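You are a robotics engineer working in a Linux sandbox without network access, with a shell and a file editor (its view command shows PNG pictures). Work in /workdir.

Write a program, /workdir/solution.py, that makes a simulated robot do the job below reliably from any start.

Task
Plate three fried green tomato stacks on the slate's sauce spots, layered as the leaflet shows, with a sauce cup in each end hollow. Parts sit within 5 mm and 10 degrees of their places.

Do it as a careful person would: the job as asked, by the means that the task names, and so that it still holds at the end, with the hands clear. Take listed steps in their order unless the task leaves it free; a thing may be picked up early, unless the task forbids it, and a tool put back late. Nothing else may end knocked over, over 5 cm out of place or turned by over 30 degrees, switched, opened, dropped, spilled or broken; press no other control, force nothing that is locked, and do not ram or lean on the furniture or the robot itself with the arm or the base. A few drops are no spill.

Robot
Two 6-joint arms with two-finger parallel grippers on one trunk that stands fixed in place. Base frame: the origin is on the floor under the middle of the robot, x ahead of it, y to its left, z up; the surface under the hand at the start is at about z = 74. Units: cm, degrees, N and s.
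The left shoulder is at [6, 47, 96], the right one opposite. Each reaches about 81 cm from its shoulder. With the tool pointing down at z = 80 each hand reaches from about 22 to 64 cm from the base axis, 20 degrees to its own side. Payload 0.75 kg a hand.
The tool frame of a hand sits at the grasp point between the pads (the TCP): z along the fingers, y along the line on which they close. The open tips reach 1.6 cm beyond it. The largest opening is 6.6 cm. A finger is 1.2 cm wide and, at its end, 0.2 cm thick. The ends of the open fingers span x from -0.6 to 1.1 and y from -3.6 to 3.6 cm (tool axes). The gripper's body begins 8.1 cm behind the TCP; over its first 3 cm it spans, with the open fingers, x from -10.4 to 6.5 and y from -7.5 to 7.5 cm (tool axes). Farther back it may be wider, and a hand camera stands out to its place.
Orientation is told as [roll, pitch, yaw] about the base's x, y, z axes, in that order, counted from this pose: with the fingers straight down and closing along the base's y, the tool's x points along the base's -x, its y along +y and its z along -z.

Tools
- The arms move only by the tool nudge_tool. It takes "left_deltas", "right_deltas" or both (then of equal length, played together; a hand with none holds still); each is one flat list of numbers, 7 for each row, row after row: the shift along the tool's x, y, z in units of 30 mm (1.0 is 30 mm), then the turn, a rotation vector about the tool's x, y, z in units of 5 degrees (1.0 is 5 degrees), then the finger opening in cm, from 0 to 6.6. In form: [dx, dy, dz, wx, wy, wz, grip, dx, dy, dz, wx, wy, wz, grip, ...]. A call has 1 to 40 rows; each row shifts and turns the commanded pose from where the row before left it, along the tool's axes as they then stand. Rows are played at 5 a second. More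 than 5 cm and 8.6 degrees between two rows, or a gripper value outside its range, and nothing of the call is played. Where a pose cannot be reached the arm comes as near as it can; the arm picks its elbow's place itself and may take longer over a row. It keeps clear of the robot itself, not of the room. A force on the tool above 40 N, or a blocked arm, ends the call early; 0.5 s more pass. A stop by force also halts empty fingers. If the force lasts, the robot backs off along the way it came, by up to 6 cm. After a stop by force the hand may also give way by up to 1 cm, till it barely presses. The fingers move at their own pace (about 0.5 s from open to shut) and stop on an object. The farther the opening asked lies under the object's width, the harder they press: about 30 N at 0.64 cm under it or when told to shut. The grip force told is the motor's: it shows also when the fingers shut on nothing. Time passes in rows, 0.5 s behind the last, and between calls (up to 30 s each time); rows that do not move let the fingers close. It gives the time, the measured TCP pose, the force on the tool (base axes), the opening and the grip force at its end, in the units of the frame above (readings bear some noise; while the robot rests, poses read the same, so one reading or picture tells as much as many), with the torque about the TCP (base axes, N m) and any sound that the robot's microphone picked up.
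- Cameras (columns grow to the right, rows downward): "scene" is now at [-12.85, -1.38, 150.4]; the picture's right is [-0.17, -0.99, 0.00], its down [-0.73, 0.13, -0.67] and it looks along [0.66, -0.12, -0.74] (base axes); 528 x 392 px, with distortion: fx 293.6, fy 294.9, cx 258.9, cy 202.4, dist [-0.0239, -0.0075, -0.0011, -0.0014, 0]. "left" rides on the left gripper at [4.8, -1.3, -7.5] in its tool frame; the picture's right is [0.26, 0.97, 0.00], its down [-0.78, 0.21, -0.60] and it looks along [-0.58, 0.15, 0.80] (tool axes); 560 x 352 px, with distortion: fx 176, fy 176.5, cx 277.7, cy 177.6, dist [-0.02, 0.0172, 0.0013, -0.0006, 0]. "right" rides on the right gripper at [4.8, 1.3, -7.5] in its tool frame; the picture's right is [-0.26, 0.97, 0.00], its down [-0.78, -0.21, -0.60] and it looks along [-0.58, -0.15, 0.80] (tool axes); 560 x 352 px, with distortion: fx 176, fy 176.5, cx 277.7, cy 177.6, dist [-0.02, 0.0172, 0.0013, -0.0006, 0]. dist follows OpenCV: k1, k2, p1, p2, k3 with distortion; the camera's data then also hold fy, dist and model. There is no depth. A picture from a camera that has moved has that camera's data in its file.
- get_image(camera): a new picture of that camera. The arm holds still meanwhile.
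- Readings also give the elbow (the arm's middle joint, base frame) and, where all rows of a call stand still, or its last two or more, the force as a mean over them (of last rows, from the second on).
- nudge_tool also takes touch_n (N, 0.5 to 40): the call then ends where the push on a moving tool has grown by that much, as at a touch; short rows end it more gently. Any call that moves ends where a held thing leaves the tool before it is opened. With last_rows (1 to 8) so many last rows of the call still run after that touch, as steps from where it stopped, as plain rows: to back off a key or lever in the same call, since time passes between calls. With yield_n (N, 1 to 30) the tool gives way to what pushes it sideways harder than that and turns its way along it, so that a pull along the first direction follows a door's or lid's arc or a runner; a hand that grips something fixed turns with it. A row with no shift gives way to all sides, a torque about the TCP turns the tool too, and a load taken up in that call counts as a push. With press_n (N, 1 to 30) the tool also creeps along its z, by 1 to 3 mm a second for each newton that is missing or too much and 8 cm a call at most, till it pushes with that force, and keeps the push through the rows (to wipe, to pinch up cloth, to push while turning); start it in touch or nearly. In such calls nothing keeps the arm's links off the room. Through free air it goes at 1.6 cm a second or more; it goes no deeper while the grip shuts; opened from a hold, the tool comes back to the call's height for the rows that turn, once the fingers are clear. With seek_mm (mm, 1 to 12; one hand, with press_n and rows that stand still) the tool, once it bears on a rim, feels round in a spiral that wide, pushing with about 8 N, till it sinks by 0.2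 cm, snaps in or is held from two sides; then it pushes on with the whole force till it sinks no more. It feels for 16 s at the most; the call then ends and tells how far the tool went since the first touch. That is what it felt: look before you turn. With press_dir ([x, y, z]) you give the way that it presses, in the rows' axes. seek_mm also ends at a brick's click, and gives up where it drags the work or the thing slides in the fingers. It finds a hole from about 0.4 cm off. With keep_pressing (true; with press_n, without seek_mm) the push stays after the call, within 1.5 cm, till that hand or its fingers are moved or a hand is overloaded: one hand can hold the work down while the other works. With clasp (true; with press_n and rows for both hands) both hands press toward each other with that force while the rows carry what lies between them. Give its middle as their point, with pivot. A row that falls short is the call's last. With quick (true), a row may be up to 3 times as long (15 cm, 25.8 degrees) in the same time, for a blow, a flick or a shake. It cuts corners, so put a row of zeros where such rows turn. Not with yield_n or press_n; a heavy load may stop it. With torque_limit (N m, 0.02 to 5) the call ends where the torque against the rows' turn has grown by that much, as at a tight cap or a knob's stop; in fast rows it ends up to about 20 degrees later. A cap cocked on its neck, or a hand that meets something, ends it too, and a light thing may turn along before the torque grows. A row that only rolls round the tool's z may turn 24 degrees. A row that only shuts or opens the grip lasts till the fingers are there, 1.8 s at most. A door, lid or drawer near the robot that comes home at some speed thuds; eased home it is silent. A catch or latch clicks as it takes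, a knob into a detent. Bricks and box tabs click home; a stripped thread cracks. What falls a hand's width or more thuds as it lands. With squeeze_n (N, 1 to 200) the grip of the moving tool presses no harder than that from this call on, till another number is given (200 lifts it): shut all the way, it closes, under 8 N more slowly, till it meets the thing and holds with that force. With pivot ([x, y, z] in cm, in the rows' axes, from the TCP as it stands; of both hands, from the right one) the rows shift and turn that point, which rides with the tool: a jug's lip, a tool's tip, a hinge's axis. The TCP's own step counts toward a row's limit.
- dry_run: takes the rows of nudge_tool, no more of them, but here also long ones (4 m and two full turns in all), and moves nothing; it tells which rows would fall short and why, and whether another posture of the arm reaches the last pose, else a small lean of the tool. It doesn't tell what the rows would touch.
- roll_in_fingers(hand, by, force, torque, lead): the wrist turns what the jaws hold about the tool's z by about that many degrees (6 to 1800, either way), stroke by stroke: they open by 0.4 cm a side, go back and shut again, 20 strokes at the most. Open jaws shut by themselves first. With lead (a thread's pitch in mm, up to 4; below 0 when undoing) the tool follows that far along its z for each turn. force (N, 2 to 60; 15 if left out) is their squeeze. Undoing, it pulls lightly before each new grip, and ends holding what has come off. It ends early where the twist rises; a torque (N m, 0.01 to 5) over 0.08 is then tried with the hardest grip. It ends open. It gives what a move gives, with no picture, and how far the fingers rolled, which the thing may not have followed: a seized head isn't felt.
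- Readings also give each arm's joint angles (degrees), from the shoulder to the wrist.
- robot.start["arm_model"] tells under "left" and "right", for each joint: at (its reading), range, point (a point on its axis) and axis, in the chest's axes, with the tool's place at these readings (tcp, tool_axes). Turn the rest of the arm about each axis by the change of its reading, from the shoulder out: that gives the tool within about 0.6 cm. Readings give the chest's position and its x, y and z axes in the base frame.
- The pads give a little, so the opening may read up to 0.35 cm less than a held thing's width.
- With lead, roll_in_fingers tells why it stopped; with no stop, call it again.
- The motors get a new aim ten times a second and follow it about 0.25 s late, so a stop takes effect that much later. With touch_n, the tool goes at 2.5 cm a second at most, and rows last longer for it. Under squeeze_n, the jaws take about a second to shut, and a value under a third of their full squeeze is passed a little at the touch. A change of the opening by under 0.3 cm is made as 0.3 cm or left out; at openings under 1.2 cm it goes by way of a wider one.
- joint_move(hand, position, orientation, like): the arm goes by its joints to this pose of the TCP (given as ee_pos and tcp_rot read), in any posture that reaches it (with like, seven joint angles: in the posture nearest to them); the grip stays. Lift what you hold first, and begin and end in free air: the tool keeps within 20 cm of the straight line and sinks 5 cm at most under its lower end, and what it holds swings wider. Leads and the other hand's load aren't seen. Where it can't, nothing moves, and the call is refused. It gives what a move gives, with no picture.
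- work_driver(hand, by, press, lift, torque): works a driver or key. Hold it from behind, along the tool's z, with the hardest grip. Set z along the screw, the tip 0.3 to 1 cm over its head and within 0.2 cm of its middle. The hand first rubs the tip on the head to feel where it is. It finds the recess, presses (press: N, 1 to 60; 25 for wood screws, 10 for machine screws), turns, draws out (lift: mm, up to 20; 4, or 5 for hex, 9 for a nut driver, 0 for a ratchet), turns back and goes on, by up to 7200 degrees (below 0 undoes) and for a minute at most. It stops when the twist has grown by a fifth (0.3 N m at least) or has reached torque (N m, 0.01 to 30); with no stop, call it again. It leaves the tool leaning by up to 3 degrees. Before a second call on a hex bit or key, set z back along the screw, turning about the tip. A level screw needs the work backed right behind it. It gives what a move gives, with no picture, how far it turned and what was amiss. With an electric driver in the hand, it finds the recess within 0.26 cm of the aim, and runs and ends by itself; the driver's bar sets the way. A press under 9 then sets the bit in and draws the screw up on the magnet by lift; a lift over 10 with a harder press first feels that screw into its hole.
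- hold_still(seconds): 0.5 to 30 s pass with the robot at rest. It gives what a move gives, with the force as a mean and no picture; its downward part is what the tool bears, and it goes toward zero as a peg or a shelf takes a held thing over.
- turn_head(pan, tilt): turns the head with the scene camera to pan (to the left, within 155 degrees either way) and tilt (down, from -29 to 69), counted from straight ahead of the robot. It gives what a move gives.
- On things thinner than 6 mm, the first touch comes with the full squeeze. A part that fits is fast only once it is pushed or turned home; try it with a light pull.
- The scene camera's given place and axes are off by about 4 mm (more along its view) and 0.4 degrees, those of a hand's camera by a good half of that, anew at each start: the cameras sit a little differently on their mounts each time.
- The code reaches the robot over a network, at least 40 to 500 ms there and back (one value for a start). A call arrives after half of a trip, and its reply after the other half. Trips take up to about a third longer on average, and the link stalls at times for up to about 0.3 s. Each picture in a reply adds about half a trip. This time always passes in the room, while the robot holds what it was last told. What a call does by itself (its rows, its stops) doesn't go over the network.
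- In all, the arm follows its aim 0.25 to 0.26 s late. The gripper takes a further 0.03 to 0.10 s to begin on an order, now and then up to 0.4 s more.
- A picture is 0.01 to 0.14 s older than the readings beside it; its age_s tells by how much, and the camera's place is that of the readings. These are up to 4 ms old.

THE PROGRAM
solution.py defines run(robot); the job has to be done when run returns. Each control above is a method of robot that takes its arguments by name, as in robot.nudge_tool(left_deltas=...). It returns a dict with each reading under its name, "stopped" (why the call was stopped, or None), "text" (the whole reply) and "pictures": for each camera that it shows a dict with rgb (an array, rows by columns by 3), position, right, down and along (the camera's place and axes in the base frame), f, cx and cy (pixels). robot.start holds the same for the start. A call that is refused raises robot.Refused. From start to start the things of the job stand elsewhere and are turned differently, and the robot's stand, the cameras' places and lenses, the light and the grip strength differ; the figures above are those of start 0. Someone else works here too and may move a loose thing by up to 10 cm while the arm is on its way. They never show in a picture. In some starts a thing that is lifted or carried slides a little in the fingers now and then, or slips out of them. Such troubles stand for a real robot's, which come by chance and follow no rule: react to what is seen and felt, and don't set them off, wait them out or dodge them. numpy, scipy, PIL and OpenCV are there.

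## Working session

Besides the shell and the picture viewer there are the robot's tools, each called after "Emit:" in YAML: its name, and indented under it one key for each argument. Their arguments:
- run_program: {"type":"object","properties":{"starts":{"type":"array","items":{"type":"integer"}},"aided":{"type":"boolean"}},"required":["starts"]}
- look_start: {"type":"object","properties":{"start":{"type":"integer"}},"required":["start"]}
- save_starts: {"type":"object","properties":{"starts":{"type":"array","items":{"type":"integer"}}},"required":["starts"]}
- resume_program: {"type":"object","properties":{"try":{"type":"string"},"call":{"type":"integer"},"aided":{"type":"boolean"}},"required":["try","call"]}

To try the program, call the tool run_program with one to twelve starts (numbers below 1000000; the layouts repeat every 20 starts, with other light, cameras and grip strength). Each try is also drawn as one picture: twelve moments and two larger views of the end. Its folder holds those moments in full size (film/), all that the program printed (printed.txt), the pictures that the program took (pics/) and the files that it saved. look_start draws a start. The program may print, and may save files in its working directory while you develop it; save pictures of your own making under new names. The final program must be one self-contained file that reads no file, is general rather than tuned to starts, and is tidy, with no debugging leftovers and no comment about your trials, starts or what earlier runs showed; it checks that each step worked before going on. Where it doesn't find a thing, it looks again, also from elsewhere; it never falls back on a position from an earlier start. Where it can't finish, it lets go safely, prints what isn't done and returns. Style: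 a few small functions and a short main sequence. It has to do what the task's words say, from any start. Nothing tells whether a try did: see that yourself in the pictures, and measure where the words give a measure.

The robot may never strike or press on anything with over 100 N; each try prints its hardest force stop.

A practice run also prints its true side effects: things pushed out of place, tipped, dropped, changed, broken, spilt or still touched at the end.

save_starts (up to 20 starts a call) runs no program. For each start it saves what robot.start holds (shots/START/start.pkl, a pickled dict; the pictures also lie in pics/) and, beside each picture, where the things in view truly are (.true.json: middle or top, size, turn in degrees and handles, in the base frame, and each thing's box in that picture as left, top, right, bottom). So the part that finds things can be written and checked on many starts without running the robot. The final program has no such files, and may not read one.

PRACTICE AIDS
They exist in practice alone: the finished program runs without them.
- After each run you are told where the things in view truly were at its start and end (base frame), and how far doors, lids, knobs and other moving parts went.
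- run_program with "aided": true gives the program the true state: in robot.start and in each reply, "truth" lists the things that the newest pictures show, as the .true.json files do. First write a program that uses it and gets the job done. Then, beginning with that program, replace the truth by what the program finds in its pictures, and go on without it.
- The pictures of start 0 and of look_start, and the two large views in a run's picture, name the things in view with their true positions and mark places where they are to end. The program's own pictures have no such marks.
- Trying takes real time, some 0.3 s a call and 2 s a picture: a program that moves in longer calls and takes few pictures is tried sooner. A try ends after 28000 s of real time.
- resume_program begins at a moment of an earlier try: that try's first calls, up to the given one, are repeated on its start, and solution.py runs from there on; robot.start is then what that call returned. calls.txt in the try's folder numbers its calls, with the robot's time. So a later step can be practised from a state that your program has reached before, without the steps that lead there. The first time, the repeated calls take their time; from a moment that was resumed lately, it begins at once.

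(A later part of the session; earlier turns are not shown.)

```bash
cd /workdir && cat x1.py 2>/dev/null || ls; cat mk.sh; cat src/z_dev.py; cat rep.py
```

```text
N = 14; WAYS = ['A']
#!/bin/sh
cd /workdir; cat src/[a-y]_*.py > solution.py; [ "$1" = final ] || cat src/z_dev.py >> solution.py; python3 -m py_compile solution.py && wc -l solution.py


# ================= development logging =================
import pickle as _pk, traceback as _tb, time as _time, os as _os
np.set_printoptions(precision=2, suppress=True, linewidth=220)
_L = open('dev.txt', 'w'); _REC = []; _S = dict(n=0, t=0, truth=None, view=None, pic=0)
def _log(*a): print(f"[{_S['n']} {_S['t']:.0f}]", *a, file=_L, flush=True)
_FAKE = 0; _RNG = np.random.default_rng()
class _Robot:
    def __init__(s, r): s._r = r; s.start = r.start; s.Refused = r.Refused
    def fake(s, f, kw):
        key = [k for k in kw if 'deltas' in k][0]; rows = np.reshape(kw[key], (-1, 7)).copy(); w = _S.get(key, 0)
        if not (len(rows) > 10 and rows[0, 6] == 0 and w > 1 and _RNG.random() < _FAKE):
            r = f(**kw); _S[key] = r[key[:-6] + 'width']; return r
        k = _RNG.integers(2, len(rows) - 2); rows = rows[:k + 2]; rows[k:, 6] = min(w + 0.9, 6.6)
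        f(**{key: rows.ravel().tolist()}); r = f(**{key: [0.0] * 21}); _S['n'] += 1; _S[key] = 0
        _log('TEXT FAKE DROP at', r[key[:-6] + 'ee_pos'], 'w', r[key[:-6] + 'width'])
        return dict(r, stopped='fake')
    def __getattr__(s, k):
        f = getattr(s._r, k)
        def g(**kw):
            _S['n'] += 1
            r = s.fake(f, kw) if k == 'nudge_tool' else f(**kw); _S['t'] = r.get('time_s', _S['t'])
            if r.get('truth'): _S['truth'] = r['truth']
            if k == 'get_image':
                _S['pic'] += 1
                for p in r['pictures'].values(): p['_n'] = _S['n']
                _REC.append(dict(what='pic', n=_S['n'], k=_S['pic']))
            if r.get('stopped') or 'short' in r['text'] or 'sound' in r['text'] or 'thud' in r['text']: _log('TEXT', k, r.get('stopped'), {k: v for k, v in r.items() if 'sound' in k or 'reach' in k or 'heard' in k})
            return r
        return g
def _meta(v): return dict(pic={k: x for k, x in v.picture.items() if k != 'rgb'}, cam=tuple(v.camera), clear=np.packbits(v.clear > .5), shape=v.clear.shape, wood=v.wood)
_fit = fit
def fit(view, shape, guess, pivot, spread, reaches, start=(0, 0, 0, 0, 0, 0)):
    pose, sup = _fit(view, shape, guess, pivot, spread, reaches, start)
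    _S['sup'] = sup
    X, T, w = shape(pose.inverse().apply(view.camera.p)); X = pose.apply(X)
    d = dict(what='draw', n=view.picture.get('_n'), uv=view.project(X[w > 0]).astype(np.float32), sup=sup)
    if _S.get('fits') is None: _REC.append(d)
    else: _S['fits'].append((pose, sup, d))
    return pose, sup
def _tilt(R): return np.degrees(R[:2, 2])
def _true(kind, p):
    T = [t for t in _S['truth'] or [] if kind.name.split()[0] in t['name']]
    if not T: return ''
    t = min(T, key=lambda t: norm(t['centre'][:2] - p[:2])); return f"true {t['centre'][:2]} z{t['foot_top_z'][0]} tilt{t['tilt']}"
_sp = sight_part
def sight_part(view, kind, guess, spread, *a, **k):
    rec = dict(what='part', view=_meta(view), kind=kind.name, pose=tuple(guess), spread=spread, a=a, k={x: np.float32(y) for x, y in k.items()}, truth=_S['truth']); _REC.append(rec); _S['fits'] = []
    try: r = _sp(view, kind, guess, spread, *a, **k)
    except Setback: _log('   part FAIL', kind.name, guess.p, 'sup', np.array([f[1] for f in _S['fits']]), _true(kind, guess.p)); _REC.extend(f[2] for f in _S['fits'][-1:]); raise
    finally: fits, _S['fits'] = _S['fits'], None
    rec['out'] = tuple(r); _, _S['sup'], d = [f for f in fits if f[0] is r][0]; _REC.append(d)
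    _log('   part', kind.name[:6], r.p, 'd_mm', np.round((r.p - guess.p) * 10, 1), 'tilt', np.round(_tilt(r.R), 1), 'sup', round(_S['sup'], 2), _true(kind, r.p))
    return r
_ss = sight_slate
def sight_slate(arm, table, view, *a, **k):
    rec = dict(what='slate', view=_meta(view), slate=tuple(table.slate), tops=table.tops(), hand=tuple(arm.pose), a=a, k=k, q=arm.angles); _REC.append(rec)
    o = arm.pose
    try: r = _ss(arm, table, view, *a, **k)
    finally: rec['out'] = tuple(arm.pose); _log('   slate d_mm', np.round(mismatch(arm.pose, o, ORIGIN) * [10, 10, 10, 57, 57, 57], 1), 'errors', np.round(arm.errors, 1), 'sup', round(_S['sup'], 2))
    return r
_sl = sight_load
def sight_load(arm, view):
    r = _S['hold'] = _sl(arm, view); d = arm.load.pose.inverse() @ r; _log('   load', 'SLID' * int(norm(d.p) > .35 or tilt_of(d) > 6), np.round(d.p * 10, 1), 'axis', np.round(np.degrees(d.R[:2, 2]), 1), 'w', arm.opening); return r
_trim = Arm.trim
def _t(self, goal, point, *a):
    n = _S['n']; e0 = (self.pose.apply(point) - goal.apply(point)) * 10; _trim(self, goal, point, *a)
    if _S['n'] > n: _log('   trim', np.round(e0, 1), '->', np.round((self.pose.apply(point) - goal.apply(point)) * 10, 1), 'calls', _S['n'] - n)
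Arm.trim = _t
_drive = Arm.drive
def _d(self, targets):
    q0, c0, f0 = self.angles, self.command.copy(), self.friction.copy(); _drive(self, targets)
    _REC.append(dict(what='drive', arm=self.name, n=_S['n'], q0=q0, c0=c0, f0=f0, targets=np.array(targets), q=self.angles, c=self.command.copy(), load=bool(self.load)))
Arm.drive = _d
_sg = Arm.set_grip
def _g(self, opening, **k):
    p = self.pose.p; _sg(self, opening, **k); _log('   grip', round(opening, 1), '->', self.opening, 'moved', np.round((self.pose.p - p) * 10, 1))
Arm.set_grip = _g
_lg = let_go
def let_go(arm):
    _S['before'] = arm.pose @ _S['hold']; _S['w'] = arm.opening; _S['R'] = arm.pose.R; return _lg(arm)
_co = carry_out
def _ang(R): return round(np.degrees(np.arctan2(R[1, 0], R[0, 0])))
def carry_out(move, table):
    _log('MOVE', move.part.kind.name, move.arm.name, move.part.pose.p, '->', move.place, move.seat.p, 'lean', round(np.degrees(np.arcsin(norm(move.hold.R[:2, 2])))), 'yaws', _ang(move.grip.R), _ang(move.seat.R), 'cost', round(move.cost, 1))
    return _co(move, table)
_ck = check
def check(arm, table, kind, pose, place):
    r = _ck(arm, table, kind, pose, place); e = table.slate.inverse().apply(r.p)[:2] - PLACES[place, :2]; tr = ''
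    T = [t for t in _S['truth'] or [] if kind.name.split()[0] in t['name']]; sl = [t for t in _S['truth'] or [] if 'slate' in t['name']]
    if T and sl:
        t = min(T, key=lambda t: norm(np.r_[t['centre'][:2], t['foot_top_z'][0]] - r.p)); tr = ((np.array(t['centre']) - sl[0]['centre']) @ about(2, sl[0]['yaw']) - PLACES[place])[:2] * 10
    seat = table.seat(place); y = _S['R'][:, 1] * [1, 1, 0]; B = np.array([np.cross(y, UP), y, UP]) * 10; f = lambda v: np.round(B @ v, 1)
    _log('CHECK', kind.name[:6], place, arm.name[0], 'lean', round(np.degrees(np.arcsin(norm(_S['R'][:2, 2])))), 'w', _S['w'], 'held', f(_S['before'].p - seat), 'end', f(r.p - seat), 'err', round(norm(e) * 10, 1), 'true', round(norm(tr), 1) if len(tr) else ''); return r
_hunt = hunt
def hunt(arms, table, kind, point):
    r = _hunt(arms, table, kind, point); _log('HUNT', kind.name, point, '->', *[(p.pose.p, round(tilt_of(p.pose))) for p in r]); return r
_look = Table.look
def _lk(self):
    _look(self); _log('LOOK', len(self.loose), 'of', len(self.missing()), 'slate', self.slate.p)
    _REC.append(dict(what='look', n=_S['n'], loose=[(p.kind.name, p.pose.p) for p in self.loose], slate=tuple(self.slate), piles=[[k.name for k in p] for p in self.piles], truth=_S['truth']))
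Table.look = _lk
_si = Setback.__init__
def _sinit(self, *a): _si(self, *a); _log('SETBACK', *a)
Setback.__init__ = _sinit
_run = run
def run(robot):
    try: _run(_Robot(robot))
    except Exception: _log(_tb.format_exc()); print(_tb.format_exc()[-600:])
    finally: _pk.dump(_REC, open('rec.pkl', 'wb'))
import sys,glob,re
for d in sorted(glob.glob(f'runs/{sys.argv[1]}*'),key=lambda d:int(d.split('start')[1])):
    L=open(d+'/dev.txt').read().split('\n');C=[l for l in L if 'CHECK' in l]
    err=[float(l.split(' err ')[1].split()[0]) for l in C];tr=[float(l.split('true')[1]) for l in C if l.split('true')[1].strip()]
    print(d,'checks',len(C),'max err',max(err+[0]),'max true',max(tr+[0]),'moves',sum('MOVE' in l for l in L),'max cost',max(float(l.split('cost')[1]) for l in L if 'MOVE' in l))
    ev=[l for l in L if re.search('SETBACK|HUNT|SLID|FAIL|Traceback|TEXT (?!.*left the)',l) or 'LOOK' in l and l.split()[3]!=l.split()[5] or 'CHECK' in l and float(l.split(' err ')[1].split()[0])>2.6]
    for l in ev[:int(sys.argv[2]) if len(sys.argv)>2 else 9]: print('    ',re.sub(' +',' ',l)[:150])
```

```bash
cd /workdir && cat src/b_view.py src/c_table.py
```

```text
# ---------------------------------------------------------------- outlines in pictures

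def sample(image, pixels):
    flat = pixels.reshape(-1, 2).astype(np.float32)
    padded = np.resize(flat, (len(flat) // 1024 + 1, 1024, 2))
    values = cv2.remap(image, padded, None, cv2.INTER_LINEAR, borderMode=cv2.BORDER_REPLICATE)
    return values.reshape(-1, *image.shape[2:])[:len(flat)].reshape(pixels.shape[:-1] + image.shape[2:])


def camera_pose(picture):
    axes = np.array([picture["right"], picture["down"], picture["along"]], float).T
    return Pose(np.array(picture["position"], float), Rotation.from_matrix(axes).as_matrix())


class View:
    """A picture, the pose of its camera, and a mask of the pixels that may be used."""

    def __init__(self, picture, camera):
        self.picture, self.camera, self.wood = picture, camera, None
        self.rgb = np.asarray(picture["rgb"], np.float32)
        self.lab = cv2.cvtColor(self.rgb / 255, cv2.COLOR_RGB2Lab)
        self.clear = np.pad(np.ones(np.array(self.rgb.shape[:2]) - 8, np.float32), 4)
        self.slopes = {}

    def within(self, frame):
        """The same view, for points that are given in another frame."""
        view = copy(self)
        view.camera = frame.inverse() @ self.camera
        return view

    def project(self, points):
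        lens, local = self.picture, self.camera.inverse().apply(points)
        x, y = np.moveaxis(local[..., :2] / np.maximum(local[..., 2:], 0.1), -1, 0)
        k1, k2, p1, p2, k3 = lens["dist"]
        r = np.minimum(x * x + y * y, 4)
        radial = 1 + r * (k1 + r * (k2 + r * k3))
        return np.stack([lens["cx"] + lens["f"] * (x * radial + 2 * p1 * x * y + p2 * (r + 2 * x * x)),
                         lens["cy"] + lens["fy"] * (y * radial + p1 * (r + 2 * y * y) + 2 * p2 * x * y)], -1)

    def cover(self, points):
        """Take the convex body with these corners out of the usable pixels."""
        hull = cv2.convexHull(np.int32(np.clip(self.project(points), -3000, 3000).round()))
        cv2.fillConvexPoly(self.clear, hull, 0)
        cv2.polylines(self.clear, [hull], True, 0, 7)

    def normals(self, points, tangents):
        pixels = self.project(points)
        along = unit(self.project(points + 0.01 * tangents) - pixels)
        return pixels, along[:, ::-1] * [1, -1]

    def slope(self, pixels, normals, blur):
        """The change of colour per pixel along the normals."""
        if blur not in self.slopes:
            soft = cv2.GaussianBlur(self.lab, (0, 0), blur)
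            self.slopes[blur] = [cv2.Sobel(soft, cv2.CV_32F, x, 1 - x, ksize=1) / 2 for x in (1, 0)]
        across, down = self.slopes[blur]
        return sample(across, pixels) * normals[..., :1] + sample(down, pixels) * normals[..., 1:]

    def contrast(self, points, tangents, shifts, blur):
        """For each shift, how well the shifted outline lies on edges of the picture (0 to 1)."""
        normals = self.normals(points, tangents)[1]
        pixels = self.project(points + shifts[:, None])
        edge, clear = norm(self.slope(pixels, normals, blur)) * blur, sample(self.clear, pixels)
        least = 0.8 * clear.sum(1).max() + 1
        return (edge / (edge + 3) * clear).sum(1) / np.maximum(clear.sum(1), least)

    def edges(self, points, tangents, reach):
        """For each point: pixels to the edge beside it, its strength, pixels per cm of a shift."""
        pixels, normals = self.normals(points, tangents)
        steps = np.arange(-reach - 0.5, reach + 0.6, 0.5)
        rays, side = pixels[:, None] + normals[:, None] * steps[:, None], normals[:, None, ::-1] * [1, -1]
        edge = norm(sum(self.slope(rays + k * side, normals[:, None], 0.8) for k in range(-2, 3)) / 5)
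        peaks = edge[:, 1:-1] * (edge[:, 1:-1] >= edge[:, 2:]) * (edge[:, 1:-1] > edge[:, :-2])
        best = (peaks * np.exp(-0.5 * (steps[1:-1] / reach) ** 2)).argmax(1) + 1
        before, top, after = (edge[np.arange(len(best)), best + k] for k in (-1, 0, 1))
        found = peaks.max(1) > 0
        miss = steps[best] + found * 0.25 * (before - after) / np.minimum(before - 2 * top + after, -1e-6)
        usable = found * (sample(self.clear, pixels + normals * miss[:, None]) > 0.99)
        gain = [((self.project(points + 1e-3 * e) - pixels) * normals).sum(1) / 1e-3 for e in np.eye(3)]
        return miss, usable * np.clip((top - 0.7) / 4, 0, 1), np.stack(gain, 1)


def search(view, shape, pose, shifts, blur, count=1):
    """The few best of these shifts of a shape along its own axes, each with its score."""
    view, best = view.within(pose), []
    points, tangents, weights = shape(view.camera.p)
    scores = view.contrast(points[weights > 0.5], tangents[weights > 0.5], shifts, blur)
    while len(best) < count and scores.max() >= 0:
        best.append((scores.max(), shifts[scores.argmax()]))
        scores[norm(shifts - best[-1][1]) < 0.4] = -1
    return best


def fit(view, shape, guess, pivot, spread, reaches, start=(0, 0, 0, 0, 0, 0)):
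    """Shift and turn a shape about a pivot till its outline lies on the picture's edges.

    spread tells how far the guess may be off along its own axes: three shifts, three turns in degrees.
    Returns the pose and the share of the visible outline that the picture bears out.
    """
    view, change = view.within(guess), np.array(start, float)
    stiffness = 1 / np.r_[spread[:3], np.radians(spread[3:])] ** 2
    for reach in reaches:
        pose = turned(upright(change[:3]), pivot, change[3:])
        points, tangents, weights = shape(pose.inverse().apply(view.camera.p))
        points = pose.apply(points)
        miss, strength, gain = view.edges(points, tangents @ pose.R.T, reach)
        trust = 0.4 * weights * strength / (1 + (miss / (0.35 * reach)) ** 2)
        J = np.c_[gain, np.cross(points - pivot - change[:3], gain)]
        change += np.linalg.solve(J.T * trust @ J + np.diag(stiffness), J.T @ (trust * miss) - stiffness * change)
    visible = weights * sample(view.clear, view.project(points))
    support = visible @ (np.minimum(3 * strength, 1) * (abs(miss) < 1.2)) / max(visible.sum(), 15)
    return turned(guess @ upright(change[:3]), pivot, change[3:]), support


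def part_shape(kind, squash=1.0):
    """A round part's outline as seen from an eye: points, tangents and weights in its own frame.

    Fingers squash a soft part along its y.
    """
    out, stretch = circle(48), np.array([1, squash, 1])
    tangents = unit(np.cross(UP, out) * stretch)

    def outline(eye):
        rounding = kind.radius if kind is CHERRY else 0
        rim = out * (kind.radius - rounding) + UP * (kind.height - rounding)
        sight, foot = eye / stretch - rim, out * kind.foot + 0.05 * UP
        facing = (sight * out).sum(1) / sight[:, 2]
        if rounding:
            dome = rim + rounding * unit(out - UP * facing[:, None])
            return np.where(facing[:, None] > 0, foot, dome) * stretch, tangents, np.ones(len(out))
        low = (facing > 0.15 + (kind.radius - kind.foot) / kind.height) & (kind not in CUPS)
        inner, core = (np.arange(len(out)) % 2 == 0) & (kind.core > 0), out * kind.core + UP * kind.height
        rings = [(rim, slice(None)), (foot, low), (core, inner),
                 (core - SAUCE_DEPTH * UP, inner & (facing < 0) & (kind in CUPS))]
        points = np.vstack([ring[seen] for ring, seen in rings])
        return points * stretch, np.vstack([tangents[seen] for _, seen in rings]), np.ones(len(points))
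    return outline


def part_corners(kind):
    ring = circle(24) * (kind.radius + 0.1)
    return np.vstack([ring, ring + UP * kind.height])


def slate_shape(tops):
    """The slate's sides, hollows and sauce spots, less what piles of these heights hide."""
    out, angle = circle(60), np.linspace(0, 2 * np.pi, 60, endpoint=False)
    spot = out * (3.71 + 0.143 * np.cos(4 * angle) - 0.072 * np.cos(10 * angle))[:, None]
    spot_tangents = unit(np.roll(spot, -1, 0) - np.roll(spot, 1, 0))

    def outline(eye):
        lines = [(spot + PLACES[k], spot_tangents, 1) for k in (1, 2, 3)]
        lines += [(out[::2] * HOLLOW_RADIUS + [PLACES[k, 0], 0, SLATE_TOP], np.cross(UP, out[::2]), 0.3) for k in (0, 4)]
        for axis, sign in product((0, 1), (1, -1)):
            along, across = np.eye(3)[axis], np.eye(3)[1 - axis] * sign
            steps = np.arange(0.6 - SLATE_HALF[axis], SLATE_HALF[axis] - 0.5, 0.8)[:, None]
            side, tangents = steps * along + across * SLATE_HALF[1 - axis], np.tile(along, (len(steps), 1))
            faces_eye = eye @ across > SLATE_HALF[1 - axis] + 2
            lines += [(side + UP * SLATE_TOP, tangents, 0.2 if faces_eye else 1), (side, tangents, 1.0 * faces_eye)]
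        points, tangents = (np.vstack([line[k] for line in lines]) for k in (0, 1))
        weights = np.concatenate([np.full(len(line[0]), float(line[2])) for line in lines])
        sight = (eye - points)[:, :2] / (eye - points)[:, 2:]
        for place, top in zip(PLACES, tops):
            if top > place[2]:
                gap = (place - points)[:, :2]
                rise = np.clip((gap * sight).sum(1) / (sight * sight).sum(1), 0, top + 0.2 - points[:, 2])
                weights[norm(gap - rise[:, None] * sight) < 3.15] = 0
        weights[norm((points - HERBS) / [5.5, 2.2, 9]) < 1] *= 0.3
        return points, tangents, weights
    return outline


# Edges of the finger at +y as (x, distance outward from the opening, z) in the tool frame,
# each with the number of points taken on it.
FINGER_EDGES = [((0.90, 0.41, 1.22), (1.64, 1.91, -2.36), 14), ((0.67, 0.01, 1.63), (0.22, 0.0, 1.60), 4),
                ((-0.41, 0.07, 0.85), (-2.19, 0.56, -4.14), 16), ((1.50, 0.78, -5.55), (0.42, 0.76, -5.57), 6)]
FINGER_CORNERS = np.array([[-0.05, 0, 1.6], [0.9, 0, 1.6], [0.8, 0.2, 1.7], [1.75, 2.15, -2.9], [2.6, 0.6, -5.2],
                           [2.6, 2.6, -5.2], [-2.6, 0.6, -5.3], [-2.6, 2.6, -5.3], [2.0, 0.7, -5.8]])


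def both_fingers(points, opening):
    return [(points + [0, opening / 2, 0]) * [1, side, 1] for side in (1, -1)]


def finger_shape(opening):
    line = np.vstack([np.linspace(*edge) for edge in FINGER_EDGES])
    way = np.vstack([np.tile(np.subtract(end, start), (count, 1)) for start, end, count in FINGER_EDGES])
    points, tangents = np.vstack(both_fingers(line, opening)), unit(np.vstack(both_fingers(way, 0)))
    return lambda eye: (points, tangents, np.ones(len(points)))


def fit_mount(picture, mount, opening):
    """The hand camera's true pose in the tool frame, from where it sees the fingers."""
    view, shape, tool = View(picture, mount), finger_shape(opening), upright(ORIGIN)
    shift = search(view, shape, tool, lattice((0.8, 0.8, 0.8), 0.08), 1.5)[0][1]
    tool, support = fit(view, shape, tool, mount.p, (0.3, 0.3, 0.3, 0.2, 0.2, 0.2), (4, 3, 2, 2), np.r_[shift, 0, 0, 0])
    return tool.inverse() @ mount, support


# ---------------------------------------------------------------- the map of the table

CELL = 0.4
PART_LEVEL = TABLE + 1.1
GRID = np.stack(np.meshgrid(np.arange(20, 76, CELL), np.arange(-78, 76, CELL), [0.0], indexing="ij"), -1)[:, :, 0]
Part = namedtuple("Part", "kind pose")


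def cell_of(point):
    index = np.round((point[..., :2] - GRID[0, 0, :2]) / CELL).astype(int)
    return tuple(np.moveaxis(np.clip(index, 0, np.array(GRID.shape[:2]) - 1), -1, 0))


def from_above(view, image, z):
    return sample(image, view.project(GRID + z * UP))


def tint(rgb):
    red, green, blue = np.moveaxis(np.log(rgb + 1), -1, 0)
    return np.stack([red - green, blue - green, green], -1)


def wood_colour(rgb):
    """The colour of the table's wood, which most of these pixels show."""
    rgb = rgb[(rgb[..., 0] > rgb[..., 1]) & (rgb[..., 1] > 1.1 * rgb[..., 2])]
    wood = np.median(rgb, 0)
    for _ in range(3):
        wood = np.median(rgb[norm((tint(rgb) - tint(wood)) * [1, 1, 0.4]) < 0.15], 0)
    return wood


def colour_gaps(rgb, wood):
    """For each colour of TINTS, how far each pixel is from it, allowing for sheen and overexposure."""
    colours = {name: wood * np.exp(level + np.array([red, 0, blue])) for name, (red, blue, level) in TINTS.items()}
    seen, gaps = tint(rgb), {}
    for name, sheen in [*product(TINTS, [0]), *product(GLOSSY, [0.2])]:
        colour = colours[name] + sheen * (colours["white"] - colours[name])
        glare = max(colour.max() - 240, 0) / 380
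        expected = tint(np.minimum(colour + glare * np.maximum(255 - colour, 0), 250))
        width = np.array([0.07, 0.09, 0.22]) * (2.2 if name == "red" else 1)
        gaps[name] = np.minimum(np.log1p((((seen - expected) / width) ** 2).sum(-1) / 8), gaps.get(name, np.inf))
    return gaps


def colour_shares(rgb, wood, leeway):
    """For each colour of TINTS, how well each pixel matches it, compared with its best match (0 to 1)."""
    gaps = colour_gaps(rgb, wood)
    best = np.min(list(gaps.values()), 0).clip(max=leeway)
    return {name: np.float32(np.exp(5.5 * (best - gap))) for name, gap in gaps.items()}


def ring_scores(lab, radii):
    """For each radius, how clearly a round outline surrounds each cell of the map."""
    slope = np.stack(np.gradient(cv2.GaussianBlur(lab, (0, 0), 0.5), axis=(0, 1)), -1)
    scores = dict.fromkeys(radii, 0)
    for x, y, _ in circle(24)[:12]:
        across, along = (norm(slope[..., 0] * a + slope[..., 1] * b) for a, b in ((x, y), (-y, x)))
        edge = np.float32((across - along) / (across + 1)).clip(-0.3)
        for radius, side in product(radii, (1, -1)):
            shift = np.c_[np.eye(2), side * radius / CELL * np.array([y, x])]
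            scores[radius] += cv2.warpAffine(edge, shift, edge.shape[::-1]) / 24
    return scores


def slate_gap(points):
    """How far points in the slate's frame lie beyond its outline."""
    return (abs(points[..., :2]) - SLATE_HALF).max(-1)


def slate_scores(dark, yaw):
    """For each cell, how much darker the map is within a slate that lies there than round it."""
    gap = slate_gap(CELL * (np.moveaxis(np.indices((125, 125, 1)), 0, -1)[:, :, 0] - [62, 62, 0]) @ about(2, yaw))
    inside, around = gap < -0.3, (gap > 0.4) & (gap < 1.4)
    return cv2.filter2D(dark, -1, np.float32(inside / inside.sum() - around / around.sum()), borderType=cv2.BORDER_REPLICATE)


def filled(corners):
    return cv2.fillConvexPoly(np.zeros(GRID.shape[:2], np.uint8), np.int32(np.round(corners)), 1) > 0


def distance_from(points):
    """For each cell of the map, how far the nearest of these points is."""
    elsewhere = np.ones(GRID.shape[:2], bool)
    elsewhere[cell_of(np.array(points))] = False
    return CELL * ndimage.distance_transform_edt(elsewhere)


def big_patches(mask, area):
    labels, count = ndimage.label(mask)
    return [labels == k for k in range(1, count + 1) if (labels == k).sum() * CELL ** 2 > area]


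class Table:
    """What lies where: the slate and its piles, the loose parts, and the height of all the rest."""

    def __init__(self, robot):
        self.robot = robot
        self.slate = None
        self.piles = [[] for _ in PLACES]
        self.floor = self.relief = np.full(GRID.shape[:2], TABLE)
        self.bare = self.inset = np.zeros(GRID.shape[:2], bool)
        self.loose = []
        self.last_seen = {}
        self.lost = None
        self.relays, self.failed_grips, self.empty_spots = [], [], []

    def tops(self):
        return PLACES[:, 2] + [sum(kind.height for kind in pile) for pile in self.piles]

    def seat(self, place):
        """Where the next part's base belongs at a place of the slate."""
        return self.slate.apply(np.r_[PLACES[place, :2], self.tops()[place]])

    def steps_left(self):
        """For each step of the leaflet, the places and kinds that are still to be done."""
        return [[(place, kind) for place, kind in step.items()
                 if len(self.piles[place]) <= sum(place in earlier for earlier in RECIPE[:layer])]
                for layer, step in enumerate(RECIPE)]

    def missing(self):
        return sum(self.steps_left(), [])

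    def look(self):
        picture = self.robot.get_image(camera="scene")["pictures"]["scene"]
        view = View(picture, camera_pose(picture))
        top = from_above(view, view.rgb, TABLE)
        wood = wood_colour(top[15:100, 50:-50])
        shares = colour_shares(view.rgb, wood, 1.7)
        self.find_slate(view, shares)
        self.map_floors(view, shares)
        self.map_surroundings(tint(top) - tint(wood))
        self.find_parts(view, wood)

    def find_slate(self, view, shares):
        dark = from_above(view, shares["slate"], TABLE + 1)
        scores = np.array([slate_scores(dark, yaw) for yaw in range(0, 180, 4)])
        herbs_near = ndimage.maximum_filter(cv2.blur(from_above(view, shares["herb"], TABLE + 2), (5, 5)), round(42 / CELL))
        step, row, column = np.unravel_index(np.argmax(scores + 0.3 * herbs_near), scores.shape)
        slate = upright(GRID[row, column] + TABLE * UP, 4 * step)
        herbs = [sample(shares["herb"], view.project(slate.apply(HERBS * [end, end, 1] + lattice((4, 1, 0), 0.5)))).mean()
                 for end in (1, -1)]
        slate = slate @ upright(ORIGIN, 180 * np.argmax(herbs))
        slate, support = fit(view, slate_shape(self.tops()), slate, ORIGIN, (1, 1, 1e-3, 1e-3, 1e-3, 3), (5, 4, 3, 2, 2))
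        if scores.max() < 0.3 or support < 0.4:
            raise Setback("the slate is not in sight")
        if self.slate is None or norm(slate.apply(PLACES) - self.slate.apply(PLACES)).max() > 0.6:
            self.slate = slate

    def map_floors(self, view, shares):
        """The height of the table, the trays and the slate, without and with the trays' rims."""
        self.floor, rims = np.full(GRID.shape[:2], TABLE), np.zeros(GRID.shape[:2], bool)
        for colour in ("blue", "teal"):
            mask = from_above(view, shares[colour], TABLE + 1) > 0.7
            for patch in big_patches(ndimage.binary_closing(mask), 100):
                tray = filled(cv2.boxPoints(cv2.minAreaRect(np.float32(np.argwhere(patch)[:, ::-1]))))
                self.floor[tray] = TABLE + TRAY_FLOOR
                rims |= tray & ~ndimage.binary_erosion(tray, iterations=2)
                for kind in {kind for _, kind in self.missing() if (kind in (FRIED, *CUPS)) == (colour == "blue")}:
                    self.last_seen.setdefault(kind, GRID[tray])
        self.floor[slate_gap(self.slate.inverse().apply(GRID)) < 0] = TABLE + SLATE_TOP
        self.relief = np.where(rims, TABLE + TRAY_RIM, self.floor)

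    def map_surroundings(self, tints):
        """Mark the bare wood and the table's front edge; give heights to the leaning leaflet and other things."""
        self.bare = (tints[..., 0] - tints[..., 1] > -0.36) & (tints[..., 2] > -0.6) & (self.floor == TABLE)
        other = ~self.bare & ~ndimage.binary_dilation(self.floor > TABLE, iterations=3)
        behind = (GRID[..., 0] > self.slate.p[0] + 16) & (abs(GRID[..., 1] - self.slate.p[1]) < 15)
        for patch in big_patches(ndimage.binary_opening(other, iterations=3), 60):
            if (patch & behind).any():
                patch = filled(cv2.convexHull(np.int32(np.argwhere(patch)[:, ::-1])))
                self.relief[patch] = TABLE + 3 * CELL * np.cumsum(patch, 0)[patch]
            else:
                self.relief[patch] = TABLE + 1.5
            self.bare &= ~patch
        self.inset = CELL * np.cumsum(self.bare | (self.floor > TABLE), 0)
        self.relief[self.inset == 0] = TABLE

    def part_scores(self, view, wood, kinds):
        """For each kind, how well its outline and its colour fit at each cell of the map."""
        for place, top in zip(PLACES, self.tops()):
            if top > place[2]:
                view.cover(self.slate.apply(place + np.vstack([2.2 * circle(16) + z * UP for z in (0, top - place[2])])))
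        free = (from_above(view, view.clear, PART_LEVEL) > 0.5) & (self.relief < TABLE + 2)
        free &= (distance_from(self.slate.apply(PLACES)) > 2.5) & (self.inset > 0)
        free &= np.any([norm((GRID - shoulder)[..., :2]) < 68 for shoulder in SHOULDERS.values()], 0)
        rings = ring_scores(from_above(view, view.lab, PART_LEVEL), {kind.radius for kind in kinds})
        gaps = colour_gaps(cv2.blur(from_above(view, view.rgb, PART_LEVEL), (3, 3)), wood)
        scores = {kind: free * (rings[kind.radius] - 0.2 * gaps[kind.colour]) for kind in kinds}
        for kind, pose in self.empty_spots:
            if kind in kinds:
                scores[kind][norm((GRID - pose.p)[..., :2]) < 4] -= 0.3
        return scores

    def find_parts(self, view, wood):
        """Match the parts still to be placed with the round things in view, rather near where they last were."""
        wanted, self.loose = [kind for _, kind in self.missing()], []
        scores = self.part_scores(view, wood, set(wanted))
        best = np.max(list(scores.values()), 0)
        peaks = (best > 0.25) & (best == ndimage.maximum_filter(best, 11))
        fits = np.array([ndimage.maximum_filter(scores[kind], 5)[peaks] for kind in wanted])
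        remote = np.array([distance_from(self.last_seen.get(kind, [self.slate.p]))[peaks] for kind in wanted])
        for row, column in zip(*linear_sum_assignment((fits > 0.25) * (0.3 + fits - 0.01 * remote.clip(max=25)), True)):
            if fits[row, column] > 0.25:
                kind, floor, point = wanted[row], self.floor[peaks][column], GRID[peaks][column] + PART_LEVEL * UP
                sight = point - view.camera.p
                base = point + (floor + 0.75 * kind.height - PART_LEVEL) * sight / sight[2] - 0.75 * kind.height * UP
                shift = search(view, part_shape(kind), upright(base), lattice((0.8, 0.8, 0), 0.1), 0.8)[0][1]
                self.loose.append(Part(kind, upright(base + shift)))
        for kind in set(wanted):
            found = [part.pose.p for part in self.loose if part.kind is kind]
            if len(found) == wanted.count(kind):
                self.last_seen[kind] = found

    def heights(self, without=()):
        """The height of everything on the table but some of the loose parts."""
        heights = self.relief.copy()
        columns = [(part.pose.p, part.kind.radius, part.kind.height) for part in self.loose
                   if not any(part is other for other in without)]
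        columns += [(self.seat(place) - layer * UP, kind.radius, 0) for place, pile in enumerate(self.piles)
                    for kind, layer in zip(pile[::-1], np.cumsum([0] + [kind.height for kind in pile[::-1]]))]
        for base, radius, height in columns:
            under = norm((GRID - base)[..., :2]) < radius
            heights[under] = np.maximum(heights[under], base[2] + height)
        return heights
```

```bash
cd /workdir && cat src/e_plan.py; ls; ls src
```

```text
# ---------------------------------------------------------------- choosing grips and ways

LEANS = (0, 8, 14, 20, 25, 30, -10, -20)
YAWS = range(-85, 86, 5)
CLASH = 35  # From this cost on, the hand would run into something.
Move = namedtuple("Move", "cost arm part hold grip seat place")


def nominal_hold(kind, lean):
    """A gripped part's pose in the frame of the hand. The fingers lean along the part's x."""
    R = (about(1, -lean) @ FINGERS_DOWN).T
    up, point = R[:, 2], np.array([0.4, 0, 1.6 - 0.8 * kind.tips])
    return Pose(point - (kind.tips + max((point - FINGER_CORNERS[:2]) @ up)) * up, R)


def open_for(kind):
    return min(2 * kind.radius + 1.4, WIDEST)


def hand_points(opening):
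    """Points on the fingers and on the gripper's body, and the gap that each should keep."""
    finger = np.array([(x, out, 1.6 - back) for back in (0, 0.8, 2, 3.5, 5)
                       for x in (0.9 + 0.19 * back, -0.37 * back) for out in (0, 0.2 + 0.43 * back)])
    body = [(x, y, -8.1) for x in (-10.4, -5, 1, 6.5) for y in (-7.5, -3, 3, 7.5)] + [(6.3, y, -6) for y in (-2.8, 0, 2.8)]
    points = np.vstack([*both_fingers(finger, opening), body])
    return points, np.where(points[:, 2] > -5, 0.35, 0.7)


class Site:
    """A spot where a part is taken or set down, with the obstacles round it."""

    def __init__(self, table, part):
        self.part, self.heights, self.failed = part, table.heights([part]), table.failed_grips
        near = norm((GRID - part.pose.p)[..., :2]) < 18
        levels = part.pose.p[2] + part.kind.tips + 0.1 + np.arange(0, 15, 0.5)
        self.obstacles = cKDTree(np.vstack([GRID[near & (self.heights > z)] + z * UP for z in levels] + [ORIGIN]))

    def best_pose(self, arm, hold):
        """The cost of the best yaw for a hand with this hold, and the part's pose with that yaw."""
        points, gaps = hand_points(open_for(self.part.kind))
        options = [(np.inf, None)]
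        for pose in (self.part.pose @ upright(ORIGIN, yaw) for yaw in YAWS):
            hand = pose @ hold.inverse()
            cost, placed = arm.strain(hand), hand.apply(points)
            if cost < np.inf:
                crowding = np.exp(-self.obstacles.query(placed, distance_upper_bound=4)[0] / gaps)
                cost += 15 * crowding.max() + 2 * crowding.sum()
                cost += 15 * max((self.heights[cell_of(placed)] - placed[:, 2]).max(), 0)
            if cost < CLASH:
                tried = sum(norm(pose.p - grip.p) < 2 and pose.R[:, 1] @ grip.R[:, 1] > 0.95 for grip in self.failed)
                options.append((cost + 3 * tried, pose))
        return min(options, key=itemgetter(0))


def best_move(arm, sources, target, place):
    """The best way for one arm to take a part from one of the sources to the target."""
    moves = [Move(np.inf, arm, None, None, None, None, place)]
    for lean in LEANS:
        hold = nominal_hold(target.part.kind, lean)
        cost, seat = target.best_pose(arm, hold)
        for source in sources if cost < np.inf else ():
            more, grip = source.best_pose(arm, hold)
            moves.append(Move(cost + more + (lean / 20) ** 2, arm, source.part, hold, grip, seat, place))
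    return min(moves, key=itemgetter(0))


def free_spots(table, part, arms):
    """A few spots of bare table with room for a part, best within reach of these arms first."""
    kind = part.kind
    room = CELL * ndimage.distance_transform_edt(table.bare & (table.heights() == TABLE)) - kind.radius
    span = np.max([norm((GRID - arm.shoulder)[..., :2]) for arm in arms], 0)
    cost = np.maximum(span - 52, 0) / 5 + np.maximum(40 - span, 0) + np.maximum(BODY_FRONT + 9 - GRID[..., 0], 0) ** 2
    cost += 8 * np.exp(-room / 0.8) + 8 * np.exp((kind.radius - table.inset) / 1.5) + 99 * (room < 0.8)
    cost += distance_from([part.pose.p]) / 25
    for _ in range(3):
        cell = np.unravel_index(cost.argmin(), cost.shape)
        if cost[cell] < 99:
            yield Site(table, Part(kind, upright(GRID[cell] + TABLE * UP)))
        cost[norm(GRID - GRID[cell]) < 4] += 99


def plan(table, arms, parts, place):
    """The next move of one of these parts toward a place: straight there, or to where an arm takes it anew."""
    kind, sources = parts[0].kind, [Site(table, part) for part in parts]
    target = Site(table, Part(kind, upright(table.seat(place))))
    best = min((best_move(arm, sources, target, place) for arm in arms), key=itemgetter(0))
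    handed_over = any(norm(part.pose.p - spot) < 2 for part in parts for spot in table.relays)
    if best.cost > (1000 if handed_over else 8):
        for helpers in ([arms[0]], [arms[1]], arms):
            for spot, (giver, taker) in product(free_spots(table, parts[0], helpers), zip(helpers, helpers[::-1])):
                onward = best_move(taker, [spot], target, place)
                if onward.cost + 3 < best.cost:
                    first = best_move(giver, sources, spot, None)
                    best = min(best, first._replace(cost=first.cost + onward.cost + 3), key=itemgetter(0))
    if best.part is None:
        raise Setback(f"the {kind.name} or its place is out of reach")
    return best


def drop_risks(table):
    """For each cell, how hard it would be to get back a part that fell there."""
    bumps = ndimage.maximum_filter(table.heights() - table.floor, 15).clip(max=3)
    span = np.min([norm((GRID - shoulder)[..., :2]) for shoulder in SHOULDERS.values()], 0)
    return bumps ** 2 / 9 + 2 * (table.inset < 4) + np.maximum(span - REACH - 1, 0) / 3


def route(arm, table, end, margin):
    """Poses that lead the hand to the end, low but clear of everything, and a load over safe ground."""
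    heights, risks = ndimage.maximum_filter(table.heights(), 7), drop_risks(table) * bool(arm.load)
    start, step, points, options = arm.pose, 2.0 if arm.load else 3.5, hand_points(arm.opening)[0], []
    if arm.load:
        points = np.vstack([points, arm.load.pose.apply(part_corners(arm.load.kind)[:24:2])])
    for share, bow in [(0.5, 0), *product((0.2, 0.5, 0.85), (-12, -8, -4, 4, 8))]:
        via = blend(start, end, share).shifted([bow, 0, 0])
        poses = [start, *between(start, via, step), *between(via, end, step)]
        hands, path = np.array([pose.apply(points) for pose in poses]), np.array([pose.p for pose in poses])
        length = np.r_[0, np.cumsum(norm(np.diff(path[:, :2], axis=0)))]
        lack = (heights[cell_of(hands)] + margin - hands[..., 2]).max(1)
        rise = np.maximum((lack - 0.7 * abs(length - length[:, None])).max(1), 0)
        poses = [pose.shifted(up * UP) for pose, up in zip(poses, rise)]
        strain = max(min(arm.strain(pose), 50) for pose in poses)
        options.append((length[-1] / 6 + abs(bow) / 16 + rise.mean() + strain + risks[cell_of(path)].sum(), poses))
    poses = min(options, key=itemgetter(0))[1]
    return poses[1:] + between(poses[-1], end, 1.5)


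S.pkl
__pycache__
a1.py
a2.py
ana.py
b1.py
c1.py
c2.py
c3.py
cm.py
common.py
cupr.py
dent.py
dl.py
e1.py
e2.py
e3.py
e4.py
ed.py
exp_base.py
fing.pkl
fing.py
fing2.py
fing3.py
fing4.py
h1.py
h2.py
h3.py
h4.py
hc.py
hd.py
heads.pkl
hs.py
j1.py
kin.py
lagfit.py
lay.py
lib.py
mk.sh
nv.py
ov.py
p1.py
p2.py
p3.py
pics
pk.py
q1.py
r1.py
r2.py
r3.py
r4.py
r5.py
r6.py
r7.py
rec.py
rect.py
rep.py
routes.pkl
runs
s1.py
s2.py
s3.py
sheet.py
shots
shp.py
sl.py
solution.py
src
src_020
st.pkl
start0
t1.py
t2.py
t3.py
t4.py
tr.py
v
vis.py
x1.py
x_head.py
a_base.py
b_view.py
c_table.py
d_arm.py
e_plan.py
f_work.py
z_dev.py
```

```bash
cd /workdir && cat x_head.py; cat runs/036_*/printed.txt | head -70; cat ed.py; tail -50 solution.py
```

```text
def ellipse(arm, pose, sq0):
    view = arm.look(); v = view.within(pose); best = []
    for sq in (sq0, sq0 - 0.05, sq0 - 0.1):
        c = search(view, part_shape(PICKLE, sq), pose, lattice((0.7, 0.7, 0), 0.07), 1.2)[0][1].copy()
        for reach in (4, 3, 2, 2, 2, 2):
            P, T, _ = part_shape(PICKLE, sq)(v.camera.p - c)
            miss, st, gain = v.edges(P + c, T, reach); w = st / (1 + (miss / (0.3 * reach)) ** 2)
            J = np.c_[gain, gain[:, 1] * P[:, 1] / sq]
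            d = np.linalg.solve(J.T * w @ J + np.diag([1, 1, 30, 1]), J.T @ (w * miss) - [0, 0, 30 * c[2], 0]); c = c + d[:3]; sq += d[3]
        best.append(((st * np.exp(-0.5 * (miss / 0.7) ** 2)).mean(), c, sq))
    return max(best, key=itemgetter(0))[1:]

def approach(arm, table, kind, pose, hold):
    def hand_over(height): return pose @ upright(height * UP) @ hold.inverse()
    clear = kind.height - kind.tips
    arm.grip = open_for(kind)
    arm.follow(route(arm, table, hand_over(clear + 4), 3))
    pose = sight_lying(arm.look(), kind, pose, 2.5, 0.6)
    arm.go(hand_over(clear + 0.8))
    pose = sight_lying(arm.look(), kind, pose, 0.9, 0.3)
    arm.trim(hand_over(clear + 0.5), hold.p, 0.15, 0.3, 0.6)
    arm.go(hand_over(0.1), 0.7)
    arm.trim(hand_over(0), hold.p, 0.2, 0.15, 0.2, 2)
    return pose

def run(robot):
    table, arms = Table(robot), [Arm(robot, "left"), Arm(robot, "right")]
    robot.turn_head(pan=0, tilt=50)
    for arm in arms: withdraw(arm, table)
    table.look(); arm = arms[1]; calibrate(arm, table)
    T = [0]
    def g(ws, dz=0, **k):
        r = robot.nudge_tool(right_deltas=sum(([0, 0, dz, 0, 0, 0, float(w)] for w in ws), []), **k); arm.note(r); T.append(r['time_s']); return r
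    def s(r): return f"({r['right_width']},{r['right_finger_force']})"
    f = open('exp.txt', 'w')
    for j, part in enumerate([p for p in table.loose if p.kind is PICKLE]):
        hold = nominal_hold(PICKLE, 14); cost, pose = Site(table, part).best_pose(arm, hold)
        pose = approach(arm, table, PICKLE, pose, hold)
        c, a0 = ellipse(arm, pose, 1.02); W = 1; D = {}; rng = np.random.default_rng(j)
        for k in range(N):
            how = WAYS[(k + j) % len(WAYS)]; pose = pose @ upright(c * [1, 1, 0])
            arm.set_grip(5.3); arm.set_grip(4.5); o = [arm.opening]; pace_fingers(arm, 3.1 * W - 0.15); o.append(arm.opening)
            arm.set_grip(0, squeeze_n=1); o.append(arm.opening); p0 = arm.pose; arm.load = Part(PICKLE, Pose((p0.inverse() @ pose).p * [1, 0, 1], hold.R))
            try:
                arm.follow([p0.shifted(1.2 * UP), p0.shifted(2.5 * UP), p0.shifted([2, 0, 3]), p0.shifted([0, 2, 3]), p0.shifted(2.5 * UP)])
                b = robot.hold_still(seconds=0.5); h = sight_load(arm, arm.look()); t = str(o) + str(np.round(10 * arm.load.pose.inverse().apply(h.p), 1))
            except Setback as e:
                t = str(o) + 'LOST ' + str(e)[-60:]; b = robot.hold_still(seconds=0.5)
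                if arm.command is None: arm.grip = 4.5; arm.set_grip; arm.jump(p0.shifted(2.5 * UP))
                arm.set_grip(4.5); print(t)
            goal = pose.shifted(0.08 * UP) @ hold.inverse(); arm.go(goal, 0.7); arm.trim(goal, hold.p, 0.2, 0.15, 0.2, 2); arm.load = None
            arm.set_grip(4.5); o = arm.opening
            c, n = ellipse(arm, pose, W * a0); n /= a0
            print(j, k, how, f"W {W:.3f} dent {100 * (W - n):.1f}", t, s(b), file=f, flush=True)
            D.setdefault(how, []).append(float(round(100 * (W - n), 1))); W = n
            if W < 0.8: break
            if abs((arm.pose.inverse() @ pose @ upright(c)).p[0] - hold.p[0]) > 0.35:
                arm.grip = o; arm.trim(pose @ upright(c * [1, 1, 0]) @ hold.inverse(), hold.p, 0.15, 0.15, 0.2, 2); c, n = ellipse(arm, pose, W * a0); a0 = n / W
        print(j, 'W', round(W, 2), {h: (len(v), round(sum(v), 1), max(v)) for h, v in D.items()})
        arm.grip = 4.5; arm.go(arm.pose.shifted(4 * UP))
[4.28, 4.18, 3.0]LOST ng left the tool; the commanded pose is now the measured one
0 W 1.0 {'A': (14, 0.2, 0.8)}
1 W 0.98 {'A': (14, 1.9, 1.7)}
0 W 1.0 {'A': (14, -0.6, 0.5)}
1 W 1.0 {'A': (14, -0.0, 0.5)}
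def sub(p,pairs):
    p='/workdir/src/'+p;s=open(p).read()
    for a,b in pairs:
        if isinstance(a,tuple):
            i=s.index(a[0]);j=s.index(a[1],i) if a[1] else len(s);s=s[:i]+b+s[j:]
        else:
            assert a in s,(p,a);s=s.replace(a,b)
    open(p,'w').write(s)

def approach(arm, table, kind, pose, hold):
    def hand_over(height): return pose @ upright(height * UP) @ hold.inverse()
    clear = kind.height - kind.tips
    arm.grip = open_for(kind)
    arm.follow(route(arm, table, hand_over(clear + 4), 3))
    pose = sight_lying(arm.look(), kind, pose, 2.5, 0.6)
    arm.go(hand_over(clear + 0.8))
    pose = sight_lying(arm.look(), kind, pose, 0.9, 0.3)
    arm.trim(hand_over(clear + 0.5), hold.p, 0.15, 0.3, 0.6)
    arm.go(hand_over(0.1), 0.7)
    arm.trim(hand_over(0), hold.p, 0.2, 0.15, 0.2, 2)
    return pose

def run(robot):
    table, arms = Table(robot), [Arm(robot, "left"), Arm(robot, "right")]
    robot.turn_head(pan=0, tilt=50)
    for arm in arms: withdraw(arm, table)
    table.look(); arm = arms[1]; calibrate(arm, table)
    T = [0]
    def g(ws, dz=0, **k):
        r = robot.nudge_tool(right_deltas=sum(([0, 0, dz, 0, 0, 0, float(w)] for w in ws), []), **k); arm.note(r); T.append(r['time_s']); return r
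    def s(r): return f"({r['right_width']},{r['right_finger_force']})"
    f = open('exp.txt', 'w')
    for j, part in enumerate([p for p in table.loose if p.kind is PICKLE]):
        hold = nominal_hold(PICKLE, 14); cost, pose = Site(table, part).best_pose(arm, hold)
        pose = approach(arm, table, PICKLE, pose, hold)
        c, a0 = ellipse(arm, pose, 1.02); W = 1; D = {}; rng = np.random.default_rng(j)
        for k in range(N):
            how = WAYS[(k + j) % len(WAYS)]; pose = pose @ upright(c * [1, 1, 0])
            arm.set_grip(5.3); arm.set_grip(4.5); o = [arm.opening]; pace_fingers(arm, 3.1 * W - 0.15); o.append(arm.opening)
            arm.set_grip(0, squeeze_n=1); o.append(arm.opening); p0 = arm.pose; arm.load = Part(PICKLE, Pose((p0.inverse() @ pose).p * [1, 0, 1], hold.R))
            try:
                arm.follow([p0.shifted(1.2 * UP), p0.shifted(2.5 * UP), p0.shifted([2, 0, 3]), p0.shifted([0, 2, 3]), p0.shifted(2.5 * UP)])
                b = robot.hold_still(seconds=0.5); h = sight_load(arm, arm.look()); t = str(o) + str(np.round(10 * arm.load.pose.inverse().apply(h.p), 1))
            except Setback as e:
                t = str(o) + 'LOST ' + str(e)[-60:]; b = robot.hold_still(seconds=0.5)
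                if arm.command is None: arm.grip = 4.5; arm.set_grip; arm.jump(p0.shifted(2.5 * UP))
                arm.set_grip(4.5); print(t)
            goal = pose.shifted(0.08 * UP) @ hold.inverse(); arm.go(goal, 0.7); arm.trim(goal, hold.p, 0.2, 0.15, 0.2, 2); arm.load = None
            arm.set_grip(4.5); o = arm.opening
            c, n = ellipse(arm, pose, W * a0); n /= a0
            print(j, k, how, f"W {W:.3f} dent {100 * (W - n):.1f}", t, s(b), file=f, flush=True)
            D.setdefault(how, []).append(float(round(100 * (W - n), 1))); W = n
            if W < 0.8: break
            if abs((arm.pose.inverse() @ pose @ upright(c)).p[0] - hold.p[0]) > 0.35:
                arm.grip = o; arm.trim(pose @ upright(c * [1, 1, 0]) @ hold.inverse(), hold.p, 0.15, 0.15, 0.2, 2); c, n = ellipse(arm, pose, W * a0); a0 = n / W
        print(j, 'W', round(W, 2), {h: (len(v), round(sum(v), 1), max(v)) for h, v in D.items()})
        arm.grip = 4.5; arm.go(arm.pose.shifted(4 * UP))
N = 14; WAYS = ['A']
```

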